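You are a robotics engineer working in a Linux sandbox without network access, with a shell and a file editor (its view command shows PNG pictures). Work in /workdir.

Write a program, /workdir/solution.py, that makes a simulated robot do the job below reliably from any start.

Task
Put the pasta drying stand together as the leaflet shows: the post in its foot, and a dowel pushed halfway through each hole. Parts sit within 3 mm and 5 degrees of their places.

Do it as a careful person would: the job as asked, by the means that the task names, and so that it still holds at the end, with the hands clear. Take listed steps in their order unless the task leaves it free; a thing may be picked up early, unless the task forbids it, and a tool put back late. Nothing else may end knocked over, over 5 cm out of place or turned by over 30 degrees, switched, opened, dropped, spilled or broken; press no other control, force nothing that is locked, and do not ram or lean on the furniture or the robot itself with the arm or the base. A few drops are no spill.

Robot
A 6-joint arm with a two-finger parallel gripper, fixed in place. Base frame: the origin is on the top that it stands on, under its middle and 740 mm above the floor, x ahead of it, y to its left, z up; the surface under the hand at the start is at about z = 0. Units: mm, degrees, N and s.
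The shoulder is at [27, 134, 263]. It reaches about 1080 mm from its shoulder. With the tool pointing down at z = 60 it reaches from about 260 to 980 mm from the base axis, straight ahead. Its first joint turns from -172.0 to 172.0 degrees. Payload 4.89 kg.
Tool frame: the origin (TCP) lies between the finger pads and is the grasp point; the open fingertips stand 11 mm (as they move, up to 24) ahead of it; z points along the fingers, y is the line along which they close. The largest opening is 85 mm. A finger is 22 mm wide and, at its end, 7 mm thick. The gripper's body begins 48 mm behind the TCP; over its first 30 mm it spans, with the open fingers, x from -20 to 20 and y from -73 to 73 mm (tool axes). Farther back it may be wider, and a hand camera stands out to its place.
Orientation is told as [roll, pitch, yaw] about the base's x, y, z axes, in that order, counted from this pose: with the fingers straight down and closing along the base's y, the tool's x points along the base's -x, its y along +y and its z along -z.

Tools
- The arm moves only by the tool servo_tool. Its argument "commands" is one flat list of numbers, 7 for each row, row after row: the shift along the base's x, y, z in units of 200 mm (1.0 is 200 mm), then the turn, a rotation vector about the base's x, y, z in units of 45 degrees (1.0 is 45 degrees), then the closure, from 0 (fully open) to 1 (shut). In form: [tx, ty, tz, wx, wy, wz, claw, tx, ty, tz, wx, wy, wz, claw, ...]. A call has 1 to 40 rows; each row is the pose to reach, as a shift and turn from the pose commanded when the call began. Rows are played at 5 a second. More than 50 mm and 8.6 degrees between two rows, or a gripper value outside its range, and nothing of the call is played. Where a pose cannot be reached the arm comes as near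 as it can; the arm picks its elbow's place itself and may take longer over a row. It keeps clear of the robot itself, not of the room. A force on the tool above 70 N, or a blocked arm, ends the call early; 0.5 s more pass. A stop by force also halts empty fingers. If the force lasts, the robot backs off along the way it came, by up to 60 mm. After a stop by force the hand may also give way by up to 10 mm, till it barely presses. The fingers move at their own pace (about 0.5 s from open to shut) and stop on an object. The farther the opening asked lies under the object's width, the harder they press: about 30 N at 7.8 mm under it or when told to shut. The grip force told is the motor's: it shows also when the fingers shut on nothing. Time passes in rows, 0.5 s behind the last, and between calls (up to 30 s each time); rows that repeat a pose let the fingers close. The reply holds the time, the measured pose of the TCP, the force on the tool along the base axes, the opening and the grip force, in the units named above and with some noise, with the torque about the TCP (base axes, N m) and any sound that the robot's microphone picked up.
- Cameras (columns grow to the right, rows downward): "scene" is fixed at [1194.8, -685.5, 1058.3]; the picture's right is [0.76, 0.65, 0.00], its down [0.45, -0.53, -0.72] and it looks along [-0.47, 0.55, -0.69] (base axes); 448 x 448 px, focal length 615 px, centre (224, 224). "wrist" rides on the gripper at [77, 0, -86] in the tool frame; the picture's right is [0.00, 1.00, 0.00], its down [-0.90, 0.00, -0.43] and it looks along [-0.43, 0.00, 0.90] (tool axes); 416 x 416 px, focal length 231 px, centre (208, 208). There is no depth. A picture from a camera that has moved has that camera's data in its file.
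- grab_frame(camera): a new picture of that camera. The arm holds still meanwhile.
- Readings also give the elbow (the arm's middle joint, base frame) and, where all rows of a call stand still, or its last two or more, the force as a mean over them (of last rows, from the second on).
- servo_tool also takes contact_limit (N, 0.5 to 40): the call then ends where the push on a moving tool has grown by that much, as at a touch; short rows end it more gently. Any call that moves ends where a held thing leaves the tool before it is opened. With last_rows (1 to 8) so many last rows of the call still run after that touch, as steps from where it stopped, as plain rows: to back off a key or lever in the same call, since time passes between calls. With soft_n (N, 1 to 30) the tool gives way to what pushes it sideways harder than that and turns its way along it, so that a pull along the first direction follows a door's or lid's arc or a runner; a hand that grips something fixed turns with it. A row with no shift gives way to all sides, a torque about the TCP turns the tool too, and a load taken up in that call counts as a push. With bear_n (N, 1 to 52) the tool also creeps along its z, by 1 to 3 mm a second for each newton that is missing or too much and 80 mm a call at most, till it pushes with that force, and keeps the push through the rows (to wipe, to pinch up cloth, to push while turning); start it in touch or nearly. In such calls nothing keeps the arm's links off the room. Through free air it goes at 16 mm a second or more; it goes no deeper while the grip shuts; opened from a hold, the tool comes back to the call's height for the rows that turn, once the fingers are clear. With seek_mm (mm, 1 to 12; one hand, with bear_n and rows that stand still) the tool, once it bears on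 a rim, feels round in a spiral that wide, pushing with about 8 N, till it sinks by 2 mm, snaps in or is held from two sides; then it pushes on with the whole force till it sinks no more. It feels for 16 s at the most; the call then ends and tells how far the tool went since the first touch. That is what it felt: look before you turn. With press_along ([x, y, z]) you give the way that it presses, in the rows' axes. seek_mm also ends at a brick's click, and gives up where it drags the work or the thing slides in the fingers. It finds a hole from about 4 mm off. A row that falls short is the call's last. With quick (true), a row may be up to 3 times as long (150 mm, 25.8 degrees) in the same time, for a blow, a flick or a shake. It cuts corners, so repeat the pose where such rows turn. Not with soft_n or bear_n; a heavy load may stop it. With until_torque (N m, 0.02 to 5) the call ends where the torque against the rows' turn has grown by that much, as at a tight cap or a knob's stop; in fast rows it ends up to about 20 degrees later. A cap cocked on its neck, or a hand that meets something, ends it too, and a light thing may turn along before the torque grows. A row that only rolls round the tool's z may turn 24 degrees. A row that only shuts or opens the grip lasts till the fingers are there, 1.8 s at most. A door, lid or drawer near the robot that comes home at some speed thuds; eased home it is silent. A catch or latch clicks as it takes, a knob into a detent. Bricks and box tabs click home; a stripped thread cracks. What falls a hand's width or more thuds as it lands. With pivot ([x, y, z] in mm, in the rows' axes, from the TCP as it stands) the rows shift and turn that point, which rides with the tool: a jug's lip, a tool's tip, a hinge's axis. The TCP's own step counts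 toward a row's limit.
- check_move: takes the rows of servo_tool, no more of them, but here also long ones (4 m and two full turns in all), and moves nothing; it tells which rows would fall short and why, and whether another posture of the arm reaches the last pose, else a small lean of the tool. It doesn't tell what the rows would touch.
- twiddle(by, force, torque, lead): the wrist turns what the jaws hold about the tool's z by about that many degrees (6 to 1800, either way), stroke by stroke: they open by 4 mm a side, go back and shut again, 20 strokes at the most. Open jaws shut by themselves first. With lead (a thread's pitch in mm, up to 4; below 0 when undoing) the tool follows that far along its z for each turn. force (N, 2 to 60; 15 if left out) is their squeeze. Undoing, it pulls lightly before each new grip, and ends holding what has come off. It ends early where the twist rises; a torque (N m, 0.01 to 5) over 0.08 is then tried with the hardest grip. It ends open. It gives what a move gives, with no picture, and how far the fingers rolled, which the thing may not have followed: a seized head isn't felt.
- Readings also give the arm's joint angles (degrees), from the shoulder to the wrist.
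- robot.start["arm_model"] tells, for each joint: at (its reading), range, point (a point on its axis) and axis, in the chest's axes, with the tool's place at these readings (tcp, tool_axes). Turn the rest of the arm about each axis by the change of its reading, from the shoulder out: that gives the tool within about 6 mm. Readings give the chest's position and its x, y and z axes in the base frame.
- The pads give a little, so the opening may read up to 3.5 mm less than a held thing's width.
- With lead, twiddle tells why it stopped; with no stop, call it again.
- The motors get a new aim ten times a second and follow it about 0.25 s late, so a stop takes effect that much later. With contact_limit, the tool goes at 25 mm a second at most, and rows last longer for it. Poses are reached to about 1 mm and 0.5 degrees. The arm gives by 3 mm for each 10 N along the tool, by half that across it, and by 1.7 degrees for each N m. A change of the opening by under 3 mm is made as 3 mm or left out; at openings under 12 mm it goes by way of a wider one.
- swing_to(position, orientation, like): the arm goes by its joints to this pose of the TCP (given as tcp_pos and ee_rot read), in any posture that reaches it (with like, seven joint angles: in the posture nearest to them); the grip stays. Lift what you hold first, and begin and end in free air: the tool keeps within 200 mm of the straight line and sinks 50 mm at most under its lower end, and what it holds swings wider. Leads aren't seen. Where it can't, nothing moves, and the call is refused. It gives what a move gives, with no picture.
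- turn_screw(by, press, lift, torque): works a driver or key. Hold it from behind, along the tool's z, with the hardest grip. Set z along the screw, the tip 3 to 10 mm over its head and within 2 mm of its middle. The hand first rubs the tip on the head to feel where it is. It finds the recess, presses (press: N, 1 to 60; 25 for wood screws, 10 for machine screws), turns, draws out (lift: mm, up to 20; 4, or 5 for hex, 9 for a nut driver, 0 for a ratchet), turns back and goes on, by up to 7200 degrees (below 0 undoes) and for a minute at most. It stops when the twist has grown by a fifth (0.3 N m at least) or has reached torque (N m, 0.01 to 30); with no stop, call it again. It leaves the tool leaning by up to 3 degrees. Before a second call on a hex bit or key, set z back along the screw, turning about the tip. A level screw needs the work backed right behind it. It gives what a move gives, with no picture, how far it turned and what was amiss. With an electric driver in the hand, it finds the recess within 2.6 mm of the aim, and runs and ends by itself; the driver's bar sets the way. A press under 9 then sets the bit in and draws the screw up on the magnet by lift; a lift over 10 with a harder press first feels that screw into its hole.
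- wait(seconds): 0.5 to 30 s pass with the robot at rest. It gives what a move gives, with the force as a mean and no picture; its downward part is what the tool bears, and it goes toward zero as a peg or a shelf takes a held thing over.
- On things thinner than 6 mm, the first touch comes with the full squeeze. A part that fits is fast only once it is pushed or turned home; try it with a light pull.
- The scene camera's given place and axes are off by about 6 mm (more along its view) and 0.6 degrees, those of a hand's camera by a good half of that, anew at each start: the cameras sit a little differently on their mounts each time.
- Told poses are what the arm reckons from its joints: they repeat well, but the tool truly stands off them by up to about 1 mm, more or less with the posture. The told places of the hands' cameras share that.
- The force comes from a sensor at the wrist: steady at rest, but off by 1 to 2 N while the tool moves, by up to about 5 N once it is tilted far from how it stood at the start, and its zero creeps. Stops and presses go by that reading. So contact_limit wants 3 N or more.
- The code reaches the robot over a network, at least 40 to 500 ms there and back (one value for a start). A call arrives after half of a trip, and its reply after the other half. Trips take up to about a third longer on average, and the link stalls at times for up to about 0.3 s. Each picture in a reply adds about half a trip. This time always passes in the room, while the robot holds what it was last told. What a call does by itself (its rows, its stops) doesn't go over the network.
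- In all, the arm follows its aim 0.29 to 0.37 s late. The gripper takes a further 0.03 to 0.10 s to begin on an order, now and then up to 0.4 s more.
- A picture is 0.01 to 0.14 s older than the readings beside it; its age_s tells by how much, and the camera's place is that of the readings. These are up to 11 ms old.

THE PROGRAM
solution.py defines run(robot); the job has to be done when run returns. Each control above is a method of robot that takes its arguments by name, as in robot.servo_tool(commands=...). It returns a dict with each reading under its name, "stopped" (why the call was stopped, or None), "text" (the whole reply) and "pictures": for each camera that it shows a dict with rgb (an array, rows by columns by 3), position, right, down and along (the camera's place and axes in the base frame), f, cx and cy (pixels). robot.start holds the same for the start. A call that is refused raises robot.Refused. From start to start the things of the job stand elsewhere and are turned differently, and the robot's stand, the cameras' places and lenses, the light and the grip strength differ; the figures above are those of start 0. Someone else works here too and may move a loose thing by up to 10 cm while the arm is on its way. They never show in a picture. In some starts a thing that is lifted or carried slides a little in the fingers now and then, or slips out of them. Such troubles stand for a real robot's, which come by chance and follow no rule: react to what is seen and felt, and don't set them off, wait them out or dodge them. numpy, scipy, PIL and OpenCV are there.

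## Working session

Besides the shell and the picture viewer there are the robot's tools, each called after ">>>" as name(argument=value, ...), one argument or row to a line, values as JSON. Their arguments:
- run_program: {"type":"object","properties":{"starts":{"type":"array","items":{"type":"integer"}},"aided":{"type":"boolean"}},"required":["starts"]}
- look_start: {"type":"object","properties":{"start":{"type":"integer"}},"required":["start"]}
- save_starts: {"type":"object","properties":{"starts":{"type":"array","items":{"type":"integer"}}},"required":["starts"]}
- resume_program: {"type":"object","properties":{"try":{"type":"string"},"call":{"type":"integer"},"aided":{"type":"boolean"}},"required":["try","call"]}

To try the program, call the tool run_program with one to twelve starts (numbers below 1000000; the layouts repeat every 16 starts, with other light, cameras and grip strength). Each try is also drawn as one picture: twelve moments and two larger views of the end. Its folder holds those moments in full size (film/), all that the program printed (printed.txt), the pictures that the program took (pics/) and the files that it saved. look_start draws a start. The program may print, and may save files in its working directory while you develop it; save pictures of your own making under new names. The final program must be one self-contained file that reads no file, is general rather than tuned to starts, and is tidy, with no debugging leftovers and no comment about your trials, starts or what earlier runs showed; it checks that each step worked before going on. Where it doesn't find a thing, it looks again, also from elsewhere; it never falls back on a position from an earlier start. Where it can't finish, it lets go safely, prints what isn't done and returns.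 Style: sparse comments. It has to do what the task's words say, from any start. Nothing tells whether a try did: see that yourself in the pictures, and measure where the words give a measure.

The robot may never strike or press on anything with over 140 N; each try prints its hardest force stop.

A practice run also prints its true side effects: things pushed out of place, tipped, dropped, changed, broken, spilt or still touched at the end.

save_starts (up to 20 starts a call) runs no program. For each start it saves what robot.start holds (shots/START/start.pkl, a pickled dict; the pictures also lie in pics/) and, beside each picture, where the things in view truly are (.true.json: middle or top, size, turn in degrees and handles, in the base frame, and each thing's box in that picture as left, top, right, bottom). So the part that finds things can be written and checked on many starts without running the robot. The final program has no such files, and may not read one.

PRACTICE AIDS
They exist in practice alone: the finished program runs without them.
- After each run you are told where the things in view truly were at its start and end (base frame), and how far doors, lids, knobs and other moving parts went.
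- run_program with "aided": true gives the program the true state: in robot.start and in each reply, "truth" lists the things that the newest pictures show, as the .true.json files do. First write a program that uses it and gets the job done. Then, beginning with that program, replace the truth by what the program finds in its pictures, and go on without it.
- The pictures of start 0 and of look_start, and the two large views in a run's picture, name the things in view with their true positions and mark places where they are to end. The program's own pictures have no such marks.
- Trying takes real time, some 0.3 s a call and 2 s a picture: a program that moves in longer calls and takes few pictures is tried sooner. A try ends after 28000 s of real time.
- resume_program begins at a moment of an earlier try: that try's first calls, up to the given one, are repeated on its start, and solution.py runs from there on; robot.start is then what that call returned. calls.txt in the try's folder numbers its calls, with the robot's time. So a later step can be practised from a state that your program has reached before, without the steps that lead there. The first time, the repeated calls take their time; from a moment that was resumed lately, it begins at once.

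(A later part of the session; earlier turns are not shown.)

```bash
cd /workdir && cat src/p4*.py src/p5*.py
```

```text
def ramp(values, low, high):
    return np.clip((values - low) / (high - low), 0, 1)


def paleness(colour):
    return colour @ np.float32([0, 0.4, 0.6])


def redness(colour):
    return colour @ np.float32([1, -1.7, 0.7])


def warmth(colour):
    return colour @ np.float32([1, 0, -1])


def lying(middle, yaw):
    """The pose of a level rod."""
    return pose(middle, turn(yaw * Z) @ turn(90 * Y))


def lies_at(dowel, height, within=3.0):
    return np.abs(rod_ends(dowel, DOWEL_HALF)[:, 2] - height).max() < within


def same_dowel(T, other):
    """Whether the middle part of one dowel runs along the other, as seen from above."""
    return rod_distance(rod_ends(T, 50) * (1, 1, 0), *(rod_ends(other, DOWEL_HALF + 30) * (1, 1, 0))).max() < 22


def spot_foot(views, middle, half):
    """(score, middle) of the likeliest pale discs."""
    top = TopView(views, middle, half, 3.0, FOOT_TOP)
    pale = cv2.GaussianBlur(paleness(top.colour), (0, 0), 1)
    pale = cv2.morphologyEx(pale, cv2.MORPH_OPEN, cv2.getStructuringElement(cv2.MORPH_ELLIPSE, (11, 11)))
    score = np.zeros(pale.shape, np.float32)
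    for way in heading(np.arange(0, 360, 12.0)):
        (core, a), (inner, b), (outer, c) = (
            [np.roll(image, np.round(-way[1::-1] * radius / top.pitch).astype(int), (0, 1)) for image in (pale, top.seen)]
            for radius in (45, FOOT_R - 8, FOOT_R + 8))
        score += np.where(a & b & c, np.clip((np.minimum(inner, core + 0.1) - outer) / 0.2, -1, 1), 0.2) / 30
    return [(value, top.points[row, column] * (1, 1, 0))
            for value, row, column in top.peaks(cv2.GaussianBlur(score, (0, 0), 1.2), 25, 3)]


def spot_socket(views, middle):
    """The foot's pose, turned like the dark square in its middle."""
    angles = np.arange(0, 360, 5.0)
    rings = middle + FOOT_TOP * Z + np.multiply.outer([10.5, 11.5, 12.5, 13.5], heading(angles))
    pale = sum(paleness(view.sample(view.log, view.pixels(rings))[0]).sum(0) for view in views)
    return level_pose(middle, np.degrees(np.angle(pale @ np.exp(4j * np.radians(angles)))) / 4)


def spot_dowels(views, middle, half, heights=(REST_Z,)):
    """Poses of thin pale bars at these heights over the table, the likeliest first."""
    def respond(beside):
        core, left, right = beside(0), beside(12.5), beside(-12.5)
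        wood = ramp(np.maximum(np.maximum(left, right), beside(22))[..., 1], -0.35, -0.15)
        return wood * ramp(core[..., 0] - np.maximum(left, right)[..., 0], 0.0, 0.22) * ramp(core[..., 0], -0.25, 0.0)

    found = []
    for top in (TopView(views, middle, half, 2.5, height) for height in heights):
        channels = np.dstack([paleness(top.colour), warmth(top.colour)])
        for score, at, yaw in top.bars(channels, respond, 2 * DOWEL_HALF, 25, 30, 16):
            if score > 0.55 and not any(same_dowel(lying(at, yaw), T) for T in found):
                found.append(lying(at, yaw))
    return found


def post_colour(top):
    colour = cv2.GaussianBlur(top.colour, (0, 0), 1)
    return ramp(redness(colour), 0.11, 0.19) * ramp(-colour[..., 1], 0.0, 0.2)


def post_ends(views, T):
    """How plainly the post's colour stops at the ends of pose T: about 1 for each end in sight, as a mean over the views."""
    spots = np.array([[box_corners((-3, 0, 3), (-3, 0, 3), end * (POST_HALF + beyond + np.array([-3, 0, 3])))
                       for beyond in (-11, 13)] for end in (1, -1)])
    total = 0.0
    for view in views:
        log, seen = view.sample(view.log, view.pixels(place(T, spots)))
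        inside, outside = ramp(redness(log.mean(2) - view.table), 0.08, 0.19).T
        total += seen.all((1, 2)) @ (inside - outside)
    return total / len(views)


def spot_upright(views, middle, half):
    """Likely places on the table over which the post stands."""
    tops = [TopView([view], middle, half, 4.0, z) for view in views for z in (40, 90, 140, 190, 235, 275)]
    votes = cv2.GaussianBlur(sum(map(post_colour, tops)), (0, 0), 1.5)
    peaks = tops[0].peaks(votes - cv2.GaussianBlur(votes, (0, 0), 8), 20, 3)
    return [tops[0].points[row, column] * (1, 1, 0) for _, row, column in peaks]


def spot_post(views, middle, half):
    """Likely poses of the post, lying or standing, either way round."""
    def respond(beside):
        return np.minimum(beside(8), beside(-8))[..., 0] - np.maximum(beside(36), beside(-36))[..., 0]

    top = TopView(views, middle, half, 4.0, POST_R)
    bars = top.bars(post_colour(top), respond, 2 * POST_HALF - 10, 30, 40, 2, np.arange(0, 180, 3.0))
    return ([lying(at, yaw + flip) for _, at, yaw in bars for flip in (0, 180)]
            + [pose(at + POST_HALF * Z) for at in spot_upright(views, middle, half)])


def spot_holes(views, T, filled=()):
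    """(score, pose): the post turned about its axis so that empty holes fall on dark spots, and dowels on pale bars."""
    def dark_spot(view, hole):
        spots = place(hole, [(16, 0, z) for z in (0, -11, 11)])
        log, seen = view.sample(view.log, view.pixels(spots))
        facing = unit(view.eye - spots[0]) @ hole[:3, 0]
        return seen.all() * ramp(facing, 0.3, 0.6) * np.clip(log[1:, 0].min() - log[0, 0], -0.5, 0.5)

    def pale_bar(view, hole):
        spots = place(hole, box_corners(np.arange(40, 125, 6), (0, -9, 9), (0,))).reshape(-1, 3, 3)
        log, seen = view.sample(view.log, view.pixels(spots))
        return 2 * np.mean(seen.all(1) * ramp(paleness(log[:, 0]) - paleness(log[:, 1:]).max(1), 0, 0.15))

    def score(roll):
        return sum((pale_bar if k in filled else dark_spot)(view, T @ level_pose((0, 0, 0), roll + side) @ hole_pose(k))
                   for view, k, side in itertools.product(views, range(len(HOLES)), (0, 180)))

    best = max(np.arange(-90, 90, 3.0), key=score)
    return score(best), T @ level_pose((0, 0, 0), best)


def shows_hole(view, hole):
    """Whether the post's wood is seen on both sides of a hole, and something much darker in it unless the hand hides that."""
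    flanks = np.array([box_corners((-13.5,), (side * 9, side * 11), np.arange(-16, 9, 2)) for side in (1, -1)])
    outer, seen = view.sample(view.log, view.pixels(place(hole, flanks)))
    wood = seen & (redness(outer - view.table) > 0.08)
    if np.any(wood.sum(1) <= 0.5 * seen.sum(1)):
        return False
    ring = 4.2 * np.roll(heading(np.arange(0, 360, 20.0)), 1, 1) - 14.6 * X
    inner, seen = view.sample(view.log, view.pixels(place(hole, ring)))
    return seen.mean() < 0.8 or np.mean(inner[:, 0] < np.median(outer[wood, 0]) - 0.25) > 0.35


def spot_grey(views, middle, half):
    """Points on the grey holders and whatever else is not of wood."""
    top = TopView(views, middle, half, 3.0, 20.0)
    return top.points[top.seen & (cv2.medianBlur(warmth(top.colour), 3) < GREY)]


def spot_leaflet(views, middle, half):
    """Likely poses of the leaflet: the middle of its lower edge, with the card on the side of y."""
    top = TopView(views, middle, half, 5.0, 0.0)
    channels = np.dstack([-warmth(top.colour), top.colour[..., 2]])

    def respond(beside):
        card, table = np.minimum(beside(10), beside(20)), np.minimum(beside(-10), beside(-20))
        return ramp(np.minimum(*np.moveaxis(card - table, -1, 0)), 0.05, 0.35) * ramp(card[..., 0], 0.1, 0.3)

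    return [level_pose(at, yaw) for _, at, yaw in top.bars(channels, respond, 420, 60, 60, 12, np.arange(0, 360, 3.0))]


def leaflet_corners(views, T):
    """How plainly the white card ends at the lower corners of pose T, from 0 to 1."""
    slope = np.multiply.outer([0.04, 0.08, 0.12, 0.16], LEAFLET_TOP[1] * (0, 1, 1))
    spots = np.array([[slope + side * x * X for x in (198, 226)] for side in (1, -1)])
    steps = []
    for view in views:
        log, seen = view.sample(view.log, view.pixels(place(T, spots)))
        inside, outside = ramp(-warmth(log - view.table), 0.1, 0.35).mean(2).T
        steps += list((inside - outside)[seen.all((1, 2))])
    return ramp(sum(steps) / max(len(steps), 2), 0, 0.45)


def spot_wall(views, middle, leaflet):
    """The wall behind the leaflet, found by the table's front edge, as a pose with y into it."""
    top = TopView(views, middle, 800, 5.0, 0.0)
    floor = cv2.GaussianBlur(redness(top.colour) - 0.3 * top.colour[..., 1], (0, 0), 1)
    inner = cv2.erode(top.seen.astype(np.uint8), np.ones((7, 7), np.uint8)) > 0
    slope, offsets = np.stack(np.gradient(floor)[::-1], -1)[inner], (top.points - middle)[inner]
    edges = []
    for yaw in azimuth(leaflet[:3, 0]) + np.arange(-35, 36):
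        out = heading(yaw - 90)
        steps = np.bincount(np.clip(offsets @ out / 5, 0, 99).astype(int), np.clip(slope @ out[:2], -0.025, 0.025), 100)
        steps = np.convolve(steps[20:99], [1, 1, 1], "same")
        edges.append((steps.max(), 5 * np.argmax(steps) + 102.5, yaw))
    _, distance, yaw = max(edges)
    return level_pose(middle + heading(yaw + 90) * (TABLE_DEPTH - distance), yaw)
def lathe(*profile):
    """Points of a turned shape round the z axis, from (height, radius) pairs."""
    return np.vstack([heading(np.arange(0, 360, 7.5)) * radius + height * Z for height, radius in profile])


def hole_pose(k):
    """A hole's frame in the post's: origin on the post's axis, x along the hole."""
    return level_pose(HOLES[k][0] * Z, HOLES[k][1])


class Model:
    """A part as convex solids, whose joint outline is seen, and rims (points, facing) of holes and faces on it."""

    def __init__(self, contrast, solids, rims=(), facing=0.55, ends_count=True):
        self.contrast, self.solids, self.rims, self.facing, self.ends_count = contrast, solids, rims, facing, ends_count

    def outline(self, view, T):
        """Points of the part's edges in its own frame, and their normals in the picture, away from the wood."""
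        eye = place(inverse(T), view.eye)
        rims = [rim for rim, facing in self.rims if unit(eye - rim.mean(0)) @ facing > self.facing]
        hulls, points, normals = [], [], []
        for i, shape in enumerate(self.solids + rims):
            solid = i < len(self.solids)
            uv = np.clip(view.pixels(place(T, shape)), -5000, 5000)
            order = cv2.convexHull(uv.astype(np.float32), returnPoints=False)[:, 0]
            hulls.append(uv[order].astype(np.float32))
            ring = np.append(order, order[0])
            sides = np.diff(uv[ring], axis=0)
            lengths = np.append(0, np.cumsum(np.linalg.norm(sides, axis=1) + 1e-6))
            at = np.linspace(0, lengths[-1], int(np.clip(lengths[-1] / (3 if solid else 2), 12, 400)), endpoint=False)
            normal = unit(sides[np.searchsorted(lengths, at, "right") - 1][:, ::-1] * (1, -1) + 1e-9)
            points.append(np.column_stack([np.interp(at, lengths, column) for column in shape[ring].T]))
            normals.append(normal if solid else -normal)
        for i, j in itertools.permutations(range(len(self.solids)), 2):
            bare = [cv2.pointPolygonTest(hulls[j], tuple(uv), True) < 0 for uv in view.pixels(place(T, points[i]))]
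            points[i], normals[i] = points[i][bare], normals[i][bare]
        return np.vstack(points), np.vstack(normals)

    def edges(self, view, T, reach):
        """Outline points in plain sight, the edge found near each, its normal and whether it is a clear one."""
        points, normals = self.outline(view, T)
        uv = view.pixels(place(T, points))
        steps = np.arange(-reach - 1.5, reach + 1.51, 0.5)
        across = uv[:, None] + normals[:, None] * steps[:, None]
        along = normals[:, None, ::-1] * (0.7, -0.7)
        profile, seen = view.sample(view.rgb, np.stack([across - along, across, across + along]))
        keep = seen.all((0, 2))
        profile = profile.mean(0)[keep]
        strength, steps = self.contrast(view, profile[:, :-4], profile[:, 4:]), steps[2:-2]
        best = np.argmax((strength * np.exp(-0.25 * (steps / reach) ** 2))[:, 1:-1], 1) + 1
        before, peak, after = (strength[np.arange(len(best)), best + i] for i in (-1, 0, 1))
        offset = steps[best] + 0.25 * np.clip((before - after) / np.minimum(before - 2 * peak + after, -1e-6), -2, 2)
        return points[keep], uv[keep] + normals[keep] * offset[:, None], normals[keep], peak > 1


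def paler(view, inside, outside):
    weights = np.float32([0.1, 0.35, 0.55])
    return (inside - outside) @ weights / (4 + 0.03 * np.mean(inside @ weights if inside.size else 0))


def unlike(view, inside, outside):
    return np.linalg.norm(inside - outside, axis=-1) / 14


def off_a_dowel(view, inside, outside):
    return np.maximum(paler(view, inside, outside), 0.6 * unlike(view, inside, outside))


def off_the_post(view, inside, outside):
    """A change of colour with the post's dark red on its inner side."""
    own, other = (ramp(redness(np.log(rgb + 10) - view.table), 0.08, 0.19) for rgb in (inside, outside))
    return unlike(view, inside, outside) * (0.15 + 0.85 * own) * (1.2 - 0.5 * other)


def square(half, height):
    return box_corners((-half, half), (-half, half), (height,))


def bore_rims():
    rim = lathe((14.6, 5.4))
    return [(place(T, rim), T[:3, 2]) for k in range(len(HOLES)) for side in (90, -90)
            for T in [hole_pose(k) @ pose(rotation=turn(side * Y))]]


POST_TRUNK = lathe((SHOULDER, POST_R), (117.5, POST_R), (122, 7))
POST_KNOB = lathe((122, 7.3), (KNOB, 12.6), (POST_HALF, 7))
POST_TENON = np.vstack([square(TENON, SHOULDER), square(TENON, 2 - POST_HALF), square(TENON - 2, -POST_HALF)])
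BARE_POST = Model(off_the_post, [POST_TRUNK, POST_KNOB, POST_TENON])
POST = Model(off_the_post, BARE_POST.solids, bore_rims())
HELD_POST = Model(off_the_post, POST.solids, POST.rims, 0.4, ends_count=False)
SEATED_POST = Model(off_the_post, [POST_TRUNK, POST_KNOB], POST.rims)
DISC = Model(paler, [lathe((FOOT_TOP - 1.5, FOOT_R))])
FOOT = Model(paler, DISC.solids, [(square(SOCKET + 0.5, FOOT_TOP - 1), Z)])
DOWEL_SHAPE = lathe((-DOWEL_HALF, 3.5), (1.5 - DOWEL_HALF, DOWEL_R), (DOWEL_HALF - 1.5, DOWEL_R), (DOWEL_HALF, 3.5))
DOWEL = Model(off_a_dowel, [DOWEL_SHAPE])
DOWEL_SIDES = Model(off_a_dowel, [DOWEL_SHAPE], ends_count=False)
HELD_DOWEL = Model(unlike, [DOWEL_SHAPE], [(lathe((-DOWEL_HALF, 3.5)), -Z)], 0.2)


def misfits(view, T, found, camera=None):
    points, uv, normals, _ = found
    return np.sum((view.pixels(place(T, points), camera) - uv) * normals, 1)


def soften(errors, reach):
    """Errors in pixels, with the large ones shrunk."""
    scale = 0.25 * reach
    return np.sign(errors) * np.sqrt(np.log1p((errors / scale) ** 2)) * scale


def at_ends(view, T, found):
    """For each point of an outline: 1 or -1 if it lies across the part's z axis, at that end, or else 0."""
    points, _, normals, _ = found
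    along = unit(view.pixels(place(T, points + Z)) - view.pixels(place(T, points)) + 1e-9)
    return (np.abs(np.sum(along * normals, 1)) > 0.7) * np.sign(points[:, 2])


def fit(model, views, T, frame, spread, reaches=(5, 3, 2)):
    """Moves pose T onto the edges in the views. spread: how far it may be off along and about the axes of frame.
    Returns the pose and the share of the visible outline that lies on an edge, less if the part's ends do not."""
    spread, local = np.append(spread, 0.2), inverse(frame) @ T
    x = np.zeros(7)

    def moved(x):
        return frame @ nudge(x[:6] * spread[:6]) @ local

    for reach in reaches:
        found = [model.edges(view, moved(x), reach) for view in views]

        def errors(x):
            return np.concatenate([misfits(view, moved(x), f) + x[6] * spread[6] for view, f in zip(views, found)])

        good = np.concatenate([f[3] for f in found])
        if good.sum() < 10:
            return T, 0.0
        ends = np.concatenate([at_ends(view, moved(x), f) for view, f in zip(views, found)]) * model.ends_count
        _, group, counts = np.unique(ends, return_inverse=True, return_counts=True)
        weight = np.clip(0.1 * len(ends) / counts, 1, 12)[group][good]

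        def softened(x):
            return np.append(soften(errors(x)[good], reach) * np.sqrt(weight), 0.7 * x)

        x = least_squares(softened, x, diff_step=1e-3, max_nfev=12).x
    hit, ends = good & (np.abs(errors(x)) < 1), ends != 0
    return moved(x), float(min(hit.mean(), 0.2 + hit[ends].sum() / max(ends.sum(), 1) if model.ends_count else 1))


def fit_any(model, views, guesses, frame, spread, reaches, enough=0.8):
    """The best fit from these first guesses, or the first that is good enough."""
    best = (None, -1.0)
    for T in guesses:
        best = max(best, fit(model, views, T, frame, spread, reaches), key=lambda pair: pair[1])
        if best[1] > enough:
            break
    return best


def fit_resting(model, views, T, reaches, roll=0.0):
    """Fits a thing that lies or stands on something level."""
    if T[2, 2] > 0.9:
        return fit(model, views, T, T, (10, 10, 0.1, 0.02, 0.02, roll + 0.02), reaches)
    return fit(model, views, T, level_pose(T[:3, 3], azimuth(T[:3, 2])), (15, 10, 0.1, roll + 0.02, 0.02, 3), reaches)


def at_heights(view, T, half, heights):
    """The rod that looks in the view like the one at T, but has its ends at these heights."""
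    a, b = (view.point_at(view.pixels(end), z) for end, z in zip(rod_ends(T, half), heights))
    return swung(T, (a + b) / 2, b - a)


def fit_fallen(model, views, T, half, radius):
    """Fits a rod that may lie aslant on other things. T is how it looks in the first view."""
    guesses = [at_heights(views[0], T, half, radius + np.array(pair)) for pair in itertools.product((16, 0, 36), repeat=2)]
    frame = level_pose(T[:3, 3], azimuth(T[:3, 2]))
    return fit_any(model, views, guesses, frame, (8, 8, 8, 0.02, 4, 3), (8, 5, 3, 2), 0.9)


def fit_post(views, T, aslant=False):
    """Fits the loose post. One that lies looks much the same when moved on or back by a hole, so its ends decide."""
    guesses = [T] if T[2, 2] > 0.9 else [T @ hole_pose(k) @ inverse(hole_pose(1)) for k in range(3)]
    fits = [fit_fallen(POST, views, guess, POST_HALF, POST_R) if aslant else fit_resting(POST, views, guess, (4, 3, 2), roll=5)
            for guess in guesses]
    return max(fits, key=lambda pair: pair[1] + post_ends(views, pair[0]) / 2)


def find_post(views, middle, half):
    """The likeliest pose of the loose post, and how well it fits."""
    found = []
    for T in spot_post(views, middle, half):
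        T, share = fit_resting(BARE_POST, views, T, (10, 5, 3))
        darkness, T = spot_holes(views, T)
        found.append((share + darkness / (8 * len(views)), T))
    return fit_post(views, max(found, key=lambda pair: pair[0])[1])


def find_leaflet(views, middle):
    """The leaflet's pose, or None. In a few views any long edge looks like it, so there its ends must show too."""
    model = Model(paler, [np.vstack([LEAFLET_TOP, LEAFLET_TOP * X])], ends_count=len(views) < 4)
    found = [fit(model, views, T, T, (40, 15, 0.1, 0.1, 0.1, 4), (14, 7, 4, 2)) for T in spot_leaflet(views, middle, 800)]
    T, share = max(((T, share * leaflet_corners(views, T)) for T, share in found), key=lambda pair: pair[1])
    return T if share > 0.63 else None


def find_ends(views, T, span):
    """How far along its axis a dowel lies off pose T, and the share of its visible ends that show there."""
    shifts = np.arange(-span, span, 0.25)
    scores, visible = [], []
    for view, end in itertools.product(views, (DOWEL_HALF, -DOWEL_HALF)):
        eye, out = place(inverse(T), view.eye), np.sign(end) * Z
        near = unit(eye * (1, 1, 0))
        rim, side = end * Z + 3.3 * near * np.sign(1 - eye[2] / end), np.cross(Z, near)
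        spots = rim + np.array([1.8 * out, -1.8 * out, -7 * out, 8 * side - 7 * out, -8 * side - 7 * out])
        points = spots[:, None] + shifts[:, None] * Z + np.multiply.outer([-1.5, 0, 1.5], side)[:, None, None]
        rgb, seen = view.sample(view.rgb, view.pixels(place(T, points)))
        outside, inside, body, left, right = rgb.mean(0)
        strength = np.minimum(off_a_dowel(view, inside, outside) - 0.5 * unlike(view, body, inside),
                              off_a_dowel(view, body, left) + off_a_dowel(view, body, right))
        visible.append(seen.all((0, 1)))
        scores.append(np.where(visible[-1], np.log1p(np.maximum(strength, 0)), 0.5))
    best = np.argmax(np.sum(np.sqrt(scores), 0) - 0.2 * np.abs(shifts) / span)
    return shifts[best], np.sum(np.array(scores)[:, best] > 0.6) / max(2, np.array(visible)[:, best].sum())


def find_dowels(views, middle, half):
    """Poses of the dowels in the first view. Without a second, each is taken to lie level on a rest or on the table."""
    view, found = views[0], []
    for T in spot_dowels([view], middle, half):
        if len(views) > 1:
            guesses = [(fit_fallen(DOWEL_SIDES, views, T, DOWEL_HALF, DOWEL_R)[0], 0.2)]
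        else:
            beside = view.sample(view.log, view.pixels(place(T, box_corners((0,), (-12, 12), np.arange(-120, 121, 3)))))[0]
            over_grey = np.mean(warmth(beside - view.table) < GREY) > 0.1
            guesses = [(fit_resting(DOWEL, views, at_heights(view, T, DOWEL_HALF, (z, z)), (6, 3))[0], bonus)
                       for z, bonus in ((REST_Z, 0.2), (DOWEL_R, -1.0 * over_grey))]
        fits = []
        for (guess, bonus), span in itertools.product(guesses, (8, 80)):
            shift, ends = find_ends(views, guess, span)
            dowel, share = fit_resting(DOWEL, views, guess @ pose(shift * Z), (2, 2))
            fits.append((share + ends + bonus, share, dowel))
        score, share, T = max(fits, key=lambda entry: entry[0])
        if score > 1.3 and share > 0.62 and not any(same_dowel(T, other) for other in found):
            level = [z for z in (DOWEL_R, REST_Z) if lies_at(T, z, 4.5)]
            found.append(at_heights(view, T, DOWEL_HALF, level * 2) if level else T)
    return found


def fit_mount(views, mount, middle):
    """The hand camera's true place on the tool and the foot's pose, from several views of the foot."""
    spread = np.array([6, 6, 6, 1, 1, 1, 20, 20, 0.5, 0.1, 0.1, 10, 0.3])
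    x, foot = np.zeros(13), pose(middle)

    def poses(x):
        return mount @ nudge(x[:6] * spread[:6]), foot @ nudge(x[6:12] * spread[6:12])

    for reach in (12, 8, 5, 3, 2, 2):
        model = FOOT if reach < 5 else DISC
        for view in views:
            view.set_mount(poses(x)[0])
        if reach == 3:
            foot = spot_socket(views, poses(x)[1][:3, 3] * (1, 1, 0))
            x[6:12] = 0
        found = [model.edges(view, poses(x)[1], reach) for view in views]
        good = np.concatenate([f[3] for f in found])

        def errors(x):
            camera, T = poses(x)
            return np.concatenate([misfits(v, T, f, v.tool @ camera) for v, f in zip(views, found)]) + x[12] * spread[12]

        def softened(x):
            return np.append(soften(errors(x)[good], reach), 1.5 * x)

        x = least_squares(softened, x, diff_step=1e-3, max_nfev=15).x
    return (*poses(x), float(np.mean(good & (np.abs(errors(x)) < 1))))
```

```bash
cd /workdir && cat src/p6*.py; sed -n 1,330p src/p7*.py
```

```text
def hand_turn(yaw, lean, roll=0.0):
    """The tool pointing down, with the camera looking towards yaw, the fingers leaning that way, rolled about it."""
    return turn(yaw * Z) @ turn(roll * X) @ turn(-lean * Y) @ DOWN


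def grip_pose(point, R, ahead, opening, floor=1.5):
    """The tool with the point between its pads, drawn back if need be to keep the shutting fingertips above the floor."""
    length = fingertip(opening - 13)
    tips = box_corners((-11, 11), (-opening / 2 - 7, opening / 2 + 7), (length - ahead,))
    ahead += max(0, floor - point[2] - np.min(tips @ R[2])) / max(-R[2, 2], 0.1)
    return pose(point - ahead * R[:, 2], R) if ahead < length - 1.2 else None


def finger_gap(grasp, opening, points):
    """How near the fingers and their links come to the points."""
    local, half = place(inverse(grasp), np.vstack([points, -1000 * Z])), opening / 2
    return min(box_distance(local, (-11, -half - 8, -60), (11, half + 8, 22)).min(),
               box_distance(local, (-15, -half - 30, -90), (15, half + 30, -22)).min())


def drawn_back(T, distance):
    return shifted(T, -distance * T[:3, 2])


def lifted(T):
    return drawn_back(shifted(T, 40 * Z), 35)


def cheapest(options, works=lambda option: True):
    """Of (cost, option) pairs, the option of the lowest finite cost that works, or None."""
    ranked = sorted((pair for pair in options if pair[0] < np.inf), key=lambda pair: pair[0])
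    return next((option for _, option in ranked[:6] if works(option)), None)


class Arm:
    """Moves the tool and takes pictures."""

    def __init__(self, robot):
        self.robot, self.reply = robot, robot.start
        self.kin = Kinematics(robot.start)
        self.room = Room(self.kin)
        self.goal = self.tool
        self.opening = FULL_OPENING
        self.load = None
        self.failures = 0
        self.mount = inverse(self.tool) @ camera_pose(robot.start["pictures"]["wrist"])

    @property
    def tool(self):
        return tool_pose(self.reply)

    @property
    def joints(self):
        return np.delete(self.reply["joint angles"], 2)

    @property
    def width(self):
        return self.reply["grip_width"]

    def play(self, poses, learn=0.5, **options):
        """Runs through the poses; False if the arm was stopped. learn: how much of a miss to make up for later."""
        poses = list(poses)
        while poses:
            spins = [turn_between(self.goal, T) for T in poses[:40]]
            count = next((i for i, spin in enumerate(spins) if np.linalg.norm(spin) > 150), len(spins))
            rows = [np.r_[(T[:3, 3] - self.goal[:3, 3]) / 200, spin / 45, 1 - self.opening / FULL_OPENING]
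                    for T, spin in zip(poses[:count], spins)]
            self.reply = self.robot.servo_tool(commands=[float(v) for v in np.concatenate(rows)], **options)
            self.goal, poses = poses[count - 1], poses[count:]
            miss, twist = self.tool[:3, 3] - self.goal[:3, 3], turn_between(self.goal, self.tool)
            if self.reply["stopped"] or np.linalg.norm(miss) > 8 or np.linalg.norm(twist) > 4:
                self.goal = self.tool
                return False
            if not poses:
                self.goal = pose(self.goal[:3, 3] + learn * miss, turn(learn * twist) @ self.goal[:3, :3])
        return True

    def slide(self, *corners, step=25.0, **options):
        """Straight moves through the corners."""
        poses = [T for a, b in zip((self.goal,) + corners, corners) for T in line(a, b, step)]
        return self.play(poses + poses[-1:] * 2, **options)

    def bear(self, poses, force, **options):
        """Runs through the poses while pressing downward."""
        self.play(poses, bear_n=force, press_along=[0, 0, -1], **options)
        self.goal = self.tool

    def can_travel(self, T, opening, load=None, start=None):
        start = self.joints if start is None else self.kin.solve(start)[0]
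        return self.room.route(start, self.kin.solve(T)[0], opening, load) is not None

    def travel(self, T):
        """A planned move through free air."""
        for _ in range(3):
            way = self.room.route(self.joints, self.kin.solve(T)[0], self.width, self.load)
            if way is not None:
                break
        else:
            raise Trouble("no free way for the arm")
        step, angle = (42, 7.5) if self.load is None else (28, 5.5)
        fine = np.vstack([np.linspace(a, b, 4, endpoint=False) for a, b in zip(way, way[1:])])
        poses, last, before = [], self.goal, self.goal
        for ahead in list(self.kin.forward(fine)[0]) + [T]:
            if (np.linalg.norm(ahead[:3, 3] - last[:3, 3]) > step
                    or np.linalg.norm(turn_between(last, ahead)) > angle) and before is not last:
                poses += line(last, before, 45, 8)
                last = before
            before = ahead
        if not self.play(poses + line(last, T, 15, 3) + [T]):
            raise Trouble("the arm was stopped on its way (%s)" % self.reply["stopped"])

    def set_opening(self, opening):
        self.opening = min(opening, FULL_OPENING)
        self.play([self.goal] * 3, learn=0)

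    def force(self):
        return np.array(self.reply.get("mean force", self.reply["ft_force"]))

    def rest_force(self):
        self.play([self.goal] * 5, learn=0)
        return self.force()

    def look(self):
        return View(self.robot.grab_frame(camera="wrist")["pictures"]["wrist"], self.mount, self.tool, self.width)

    def overview(self):
        picture = self.robot.grab_frame(camera="scene")["pictures"]["scene"]
        return View(picture, camera_pose(picture))

    def look_at(self, target, distances, yaws=np.arange(0, 360, 15), leans=(-10, 5, -25), spot=(0, -0.38)):
        """Takes a picture from the handiest free place, with the target at that spot in it or else beside the load.
        Earlier distances and leans are preferred."""
        sides = spot[:1] if self.load is None else (-0.4, 0.4)
        rays = [self.mount[:3, :3] @ unit(np.array([side, spot[1], 1])) for side in sides]
        options, costs = [], []
        for (i, distance), (j, lean), roll, yaw, ray in itertools.product(
                enumerate(distances), enumerate(leans), (0, 15, -15), yaws, rays):
            R = hand_turn(yaw, lean, roll)
            options.append(pose(target - R @ (self.mount[:3, 3] + distance * ray), R))
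            costs.append(400 * (i + j + (roll != 0)))
        q = self.kin.solve(options)
        gaps = self.room.clearance(q, self.width, self.load)
        costs = np.where(gaps > 22, costs + self.room.effort(self.joints, q) + 15 * np.maximum(50 - gaps, 0), np.inf)
        for best in np.argsort(costs + self.whim(len(costs)) * 40)[:4]:
            if costs[best] < np.inf and self.room.route(self.joints, q[best], self.width, self.load) is not None:
                self.travel(options[best])
                return self.look()
        raise Trouble("no free place to look from")

    def whim(self, count=None):
        """Random extra costs, so that a step which failed is not done the same way again."""
        return self.room.random.uniform(0, 12 * self.failures, count)


def rod_frame(T, flip):
    """A frame with x along a rod, or against it, and z as nearly upward as can be."""
    x = T[:3, 2] * (-1 if flip else 1)
    y = unit(np.cross(Z if abs(x[2]) < 0.9 else X, x))
    return np.column_stack([x, y, np.cross(x, y)])


def dowel_in(hole, depth, pitch=0.0, roll=0.0, yaw=0.0):
    """A dowel on the x axis of a hole's frame, its tip this far past the post's axis and dipping by pitch."""
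    line_frame = hole @ pose(rotation=turn(yaw * Z) @ turn(pitch * Y) @ turn(roll * X))
    return line_frame @ lying((depth - DOWEL_HALF) * X, 0)


def droop(offset):
    """How far a dowel that sits off the middle of its hole tips over, in degrees."""
    return 1.5 * np.sign(offset) * (abs(offset) > POST_R)


def seated_dowel(k, offset):
    """The pose in the post's frame of a dowel that lies in hole k."""
    return dowel_in(shifted(hole_pose(k), -0.3 * Z), DOWEL_HALF + offset, droop(offset))


def dowel_hold(lean, tip, ahead=15.0):
    """A dowel's pose in the tool frame, with its tip this far from the fingers."""
    R = hand_turn(0, lean)
    return inverse(pose(-ahead * R[:, 2], R)) @ lying((tip - DOWEL_HALF) * X, 0)


def on_a_rest(dowel):
    return lies_at(dowel, REST_Z)


def force_limit(height):
    """A level push at this height that neither slides nor tips the stand."""
    return min(1.5, 290 / height)


class Job:
    # Ways to hold a dowel: the tool's lean, the length ahead of the fingers, how near they can come to the post's axis.
    GRIPS = ((25, 178, 48), (20, 145, 55), (12, 105, 70))
    EASY_ROLLS, STEEP_ROLLS = (0, 8, -8, 16, -16), (24, -24, 32, -32, 40, -40)
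    SHOULDER_SWEEP = 232.0
    NEARLY_CENTRED, CENTRED = 15.0, 1.3
    # A dowel whose tip is this far past the post's axis stays in its hole by itself.
    SAFE_DEPTH = 25.0
    # The height of the post's pivot in the socket, and its play there in degrees.
    PIVOT_Z, PLAY = 15.0, 2.0

    def __init__(self, robot):
        self.arm = Arm(robot)
        self.room = self.arm.room
        self.foot = self.post = self.clutter = self.way_back = None
        self.seated = self.spilled = False
        self.loose = []
        self.filled = {}
        self.give = np.zeros(len(HOLES))

    def persist(self, name, step, *args, tries=5):
        for self.arm.failures in range(tries):
            try:
                step(*args)
                self.arm.failures = 0
                return True
            except Trouble as trouble:
                print("%s: %s" % (name, trouble))
                self.let_go()
        self.arm.failures = 0
        return False

    def note_obstacles(self, filled=None):
        upright = self.post is not None and self.post[2, 2] > 0.9
        self.room.rods = [(*rod_ends(self.post, POST_HALF - 15), POST_R)] if upright else []
        self.room.rods += [(*rod_ends(self.post @ seated_dowel(*entry), DOWEL_HALF), DOWEL_R)
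                           for entry in (self.filled if filled is None else filled).items()]

    def note_spill(self):
        """After a part has got away or been put back, the loose ones are sought anew and no longer taken to lie level."""
        self.spilled = True
        if self.seated:
            self.loose = []

    def things(self):
        """Points on the table that the holders and the foot cover."""
        disc = np.multiply.outer(np.arange(FOOT_R, 0, -8), heading(np.arange(0, 360, 3.0))).reshape(-1, 3)
        return np.vstack([self.clutter, self.foot[:3, 3] + disc]) * (1, 1, 0)

    def dowel_points(self, but=None):
        """Points along the loose dowels."""
        ends = [rod_ends(T, DOWEL_HALF) for T in self.loose if but is None or not same_dowel(T, but)]
        return np.reshape([np.linspace(a, b, 60) for a, b in ends], (-1, 3))

    # Finding things

    def rise(self, middle):
        arm = self.arm
        up = max(0.0, 380 - arm.goal[2, 3]) * Z
        for inward in (0, 0.3, 0.6):
            T = shifted(arm.goal, up + inward * up[2] * unit((middle - arm.goal[:3, 3]) * (1, 1, 0)))
            if self.room.clearance(arm.kin.solve(T), arm.width)[0] > 12:
                break
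        arm.slide(T, step=40)

    def look_down(self, q1, radius, yaw):
        """A picture from high up, with the first joint as near to q1 as is free."""
        arm = self.arm
        for q1 in np.linspace(max(q1, -103), max(arm.joints[0], -103), 12):
            position = arm.kin.base * (1, 1, 0) + radius * heading(q1) + arm.kin.side_wrist * heading(q1 + 90) + 480 * Z
            T = pose(position, hand_turn(q1 + yaw, -10))
            if self.room.clearance(arm.kin.solve(T), arm.width)[0] > 50:
                arm.travel(T)
                break
        view = arm.look()
        view.set_mount(arm.mount, 14)
        return view

    def look_round(self, middle):
        arm = self.arm
        way = (middle - arm.kin.base)[:2]
        q1 = azimuth(way) - np.degrees(np.arcsin(min(1, arm.kin.side_wrist / np.linalg.norm(way))))
        arm.set_opening(FULL_OPENING)
        return [self.look_down(q1 + arm.room.random.uniform(-5, 5) * arm.failures, radius, yaw + arm.whim() / 3)
                for radius, yaw in ((520, 135), (720, 45), (720, -45), (520, -135))]

    def find_layout(self):
        """Finds the foot, the post, the leaflet and the wall. Returns the views that show them."""
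        arm, room = self.arm, self.room
        scene = arm.overview()
        middle = scene.point_at(scene.centre, 0)
        score, foot = spot_foot([scene], middle, 700)[0]
        middle = foot if score > 0.5 else middle
        self.rise(middle)
        views = [self.look_down(arm.joints[0], radius, yaw) for radius, yaw in ((470, 95), (560, 150))]
        if room.leaflet is None:
            room.leaflet = find_leaflet(views, arm.kin.base)
        views += self.look_round(middle)
        score, middle = spot_foot(views, middle, 600)[0]
        if score < 0.6:
            raise Trouble("the foot was not found")
        mount, self.foot, _ = fit_mount(views, arm.mount, middle)
        for view in views:
            view.set_mount(mount, 14)
        leaflet, (self.post, share) = find_leaflet(views, middle), find_post(views, middle, 800)
        if leaflet is None or share < 0.45:
            raise Trouble("the %s was not found" % ("leaflet" if leaflet is None else "post"))
        room.leaflet, room.wall, room.ceiling = leaflet, spot_wall(views, middle, leaflet), room.CLUTTER
        self.note_obstacles()
        return views

    def survey(self):
        """Finds the parts and what stands in the way, and learns how the hand's camera sits."""
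        for _ in range(3):
            views = self.find_layout()
            if not self.make_room():
                break
        self.calibrate()
        for view in views:
            view.set_mount(self.arm.mount, 4)
        middle = self.foot[:3, 3]
        self.loose, self.clutter = spot_dowels(views, middle, 800), spot_grey(views, middle, 520)

    def make_room(self):
        """Eases the leaflet back if its corner stands in the way of the arm's shoulder; False if it does not."""
        arm, room = self.arm, self.room
        radii = np.linalg.norm((place(room.leaflet, LEAFLET_TOP) - arm.kin.base)[:, :2], axis=1)
        if radii.min() > self.SHOULDER_SWEEP - 5:
            return False
        back, options = room.leaflet[:3, 1], []
        for along, lean, yaw, roll in itertools.product((150, 125, 100, 70), (15, 25), (0, 25, -25), np.arange(-45, 46, 9)):
            R = hand_turn(azimuth(back) + yaw, lean, roll)
            point = place(room.leaflet, (along * (-1, 1)[np.argmin(radii)], 65, 110))
            touch = pose(point - fingertip(0) * R[:, 2], R)
            way = [shifted(touch, 40 * Z - 40 * back), shifted(touch, -35 * back)]
            swing = abs(np.nan_to_num(arm.kin.solve(touch)[0, 0]) - arm.joints[0])
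            options.append((room.work_cost(way, 0) + (150 - along + abs(yaw)) / 5 + abs(roll) / 9 + swing, way + [touch]))
        way = cheapest(options, lambda way: arm.can_travel(way[0], 0))
        if way is None:
            raise Trouble("the leaflet is in the way of the arm")
        arm.set_opening(0)
        arm.travel(way[0])
        arm.slide(way[1])
        arm.slide(shifted(way[2], min(55, self.SHOULDER_SWEEP - radii.min() - 4) * back), step=5, contact_limit=15)
        arm.slide(way[0])
        arm.set_opening(FULL_OPENING)
        return True

    def calibrate(self):
        arm = self.arm
        middle, views = self.foot[:3, 3] * (1, 1, 0), []
        out = azimuth(middle - arm.kin.base)
        for yaw, lean, distance, spot in ((-110, -10, 330, (0, 0.25)), (-80, 0, 300, (0.5, -0.3)), (-50, 15, 230, (0, -0.4)),
                                          (-10, -30, 300, (-0.5, -0.3)), (30, -10, 200, (0, -0.4)), (60, -20, 300, (0.5, -0.4)),
                                          (100, 12, 300, (-0.5, -0.3)), (130, -25, 320, (0, 0.25))):
            try:
                views.append(arm.look_at(middle + FOOT_TOP * Z, distance + np.array([0, 60, 130]),
                                         out + yaw + np.array([-15, 0, 15]), (lean, -10), spot))
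            except Trouble:
                continue
        if len(views) < 5:
            raise Trouble("too few views of the foot")
        mount, foot, share = fit_mount(views, arm.mount, spot_foot(views, middle, 250)[0][1])
        if share < 0.85:
            raise Trouble("the views of the foot disagree")
        arm.mount, self.foot = mount, foot

    def fit_disc(self, views, middle, reaches):
        """Fits the foot's rim where the rest of the stand leaves it in sight."""
        foot = pose(middle, self.foot[:3, :3])
        if self.seated:
            post = pose(np.append(middle[:2], SEAT_Z), self.post[:3, :3])
            views = [view.without([place(post, shape) for shape in self.stand_shapes()], 1) for view in views]
        return fit_resting(DISC, views, foot, reaches)

    def locate_foot(self, view):
        """Follows the foot in a view; True if it has moved."""
        middle = self.foot[:3, 3]
        foot, share = self.fit_disc([view], middle, (5, 3, 2))
        if share < 0.7:
            guesses = [middle] + [at for _, at in spot_foot([view], middle, 280)]
            guesses += spot_upright([view], middle, 200) if self.seated else []
            fits = [self.fit_disc([view], self.fit_disc([view], at, (12, 8, 5))[0][:3, 3], (4, 2)) for at in guesses]
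            foot, share = max(fits + [(foot, share)], key=lambda pair: pair[1])
            if share < 0.55:
                raise Trouble("the foot was not found")
        moved = np.linalg.norm((foot - self.foot)[:2, 3])
        if not self.seated:
            foot = fit_resting(FOOT, [view], spot_socket([view], foot[:3, 3]) if moved > 5 else foot, (3, 2, 2), roll=4)[0]
        if moved > 2 or abs(wrap(turn_between(self.foot, foot)[2], 90)) > 2.5:
            self.foot = foot
        return moved > 5

    # Taking and letting go

    def take(self, grasp, lift, width, feel=0.0):
        """Grips and lifts a thing of this width. feel: how far below the grasp to feel for the table."""
        arm, opening = self.arm, self.arm.opening
        arm.slide(drawn_back(grasp, 35))
        if not arm.slide(shifted(grasp, -feel * Z), step=5, contact_limit=6):
            # The fingertips reach forward as they shut, and would wedge on what they touch.
            arm.slide(shifted(arm.goal, (fingertip(width) - fingertip(opening) + 0.6) * Z))
        if np.linalg.norm((arm.tool - grasp)[:3, 3]) > 3.5:
            raise Trouble("the fingers met something")
        arm.set_opening(0)
        if abs(arm.width - width + 1) > 3:
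            raise Trouble("the fingers closed on nothing, or on something else")
        self.way_back = ([grasp] + lift, opening)
        if not arm.slide(*lift, step=12):
            raise Trouble("it did not come up")

    def release(self, opening, distance=60):
        arm = self.arm
        arm.set_opening(opening)
        arm.load = self.way_back = None
        ways = [drawn_back(arm.goal, distance), shifted(arm.goal, distance * Z), drawn_back(arm.goal, distance / 3)]
        free = [T for T in ways if self.room.work_cost([arm.goal, T], opening) < np.inf]
        arm.slide((free + ways[-1:])[0], step=15)

    def let_go(self):
        """Lays down what is held where it came from, and gets the fingers clear."""
        arm = self.arm
        if self.way_back is not None:
            self.note_spill()
        if self.way_back is not None and arm.width > 5:
            way, opening = self.way_back
            try:
                arm.travel(way[-1])
            except Trouble:
                way = [shifted(arm.goal, -arm.goal[2, 3] * Z)]
            arm.slide(*way[::-1], step=5, contact_limit=4)
            self.release(opening)
        elif arm.opening < FULL_OPENING:
            self.release(max(arm.opening, arm.width + 14))

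    def handy_place(self, rod, grasp, radius, things, grips):
        """A tool pose that lays the grasped rod on free table, or None.
        There it must be easy to take by one of the grips: (way along it, the tool's yaw and lean, cost)."""
        room, options, held = self.room, [], inverse(grasp) @ rod
        level, opening = swung(rod, radius * Z, rod[:3, 2] * (1, 1, 0)), 2 * radius + 12
        steps, near = np.arange(-360, 361, 30), cKDTree(things[:, :2])
        for x, y, yaw in itertools.product(steps, steps, range(0, 360, 20)):
            T = level_pose(self.foot[:3, 3] + (x, y, 0), yaw) @ level
            axis = np.linspace(*rod_ends(T, POST_HALF), 15)
            gap = near.query(axis[:, :2], distance_upper_bound=70)[0].min()
            if (gap > radius + 21 and room.inside(axis).min() > 5 * radius + 15
                    and room.fixed_distances(np.vstack([axis, axis + 30 * Z])).min() > 38):
                tools = [T @ inverse(held)] + [grip_pose(place(T, along * Z), rod_frame(T, False) @ hand_turn(*angles), 8, opening, 0)
                                               for along, *angles, _ in grips]
                costs = [room.work_cost([drawn_back(tool, 80), tool, lifted(tool)], opening) for tool in tools]
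                cost = costs[0] + min(np.add(costs[1:], [grip[-1] for grip in grips]))
                cost += max(0, 60 - gap) + np.hypot(x, y) / 50 + abs(wrap(yaw)) / 30
                options.append((cost + self.arm.whim(), tools[0]))
        return cheapest(options, lambda T: self.arm.can_travel(lifted(T), 2 * radius, rod_spheres(held, POST_HALF, radius)))

    def lay_down(self, T, opening):
        """Lowers what is held to tool pose T, or till it touches."""
        arm = self.arm
        arm.travel(lifted(T))
        arm.slide(T, step=5, contact_limit=4)
        self.release(opening)

    def look_across(self, rod):
        """An oblique picture of a lying rod, which shows how high its ends are."""
        yaws = azimuth(rod[:3, 2]) + np.add.outer([90, 270], [0, -20, 20, -40, 40]).ravel()
        return self.arm.look_at(rod[:3, 3], (330, 400, 480), yaws, (25, 15, -30))

    def grip_in_place(self, options, opening):
        """Shuts the fingers at the end of the cheapest way, which begins with two poses. Returns that way."""
        arm = self.arm
        way = cheapest(options, lambda way: arm.can_travel(way[0], opening))
        if way is None:
            raise Trouble("no way to reach it")
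        arm.set_opening(opening)
        arm.travel(way[0])
        if not arm.slide(way[1], step=5, contact_limit=3):
            raise Trouble("the fingers met something")
        arm.set_opening(0)
        return way

    # The post

    def locate_post(self):
        """Finds the loose post from close by. Returns that view."""
        arm = self.arm
        for _ in range(4):
            if self.post is None:
                self.post = find_post(self.look_round(self.foot[:3, 3]), self.foot[:3, 3], 800)[0]
            self.note_obstacles()
            post, middle, self.post = self.post, self.post[:3, 3], None
```

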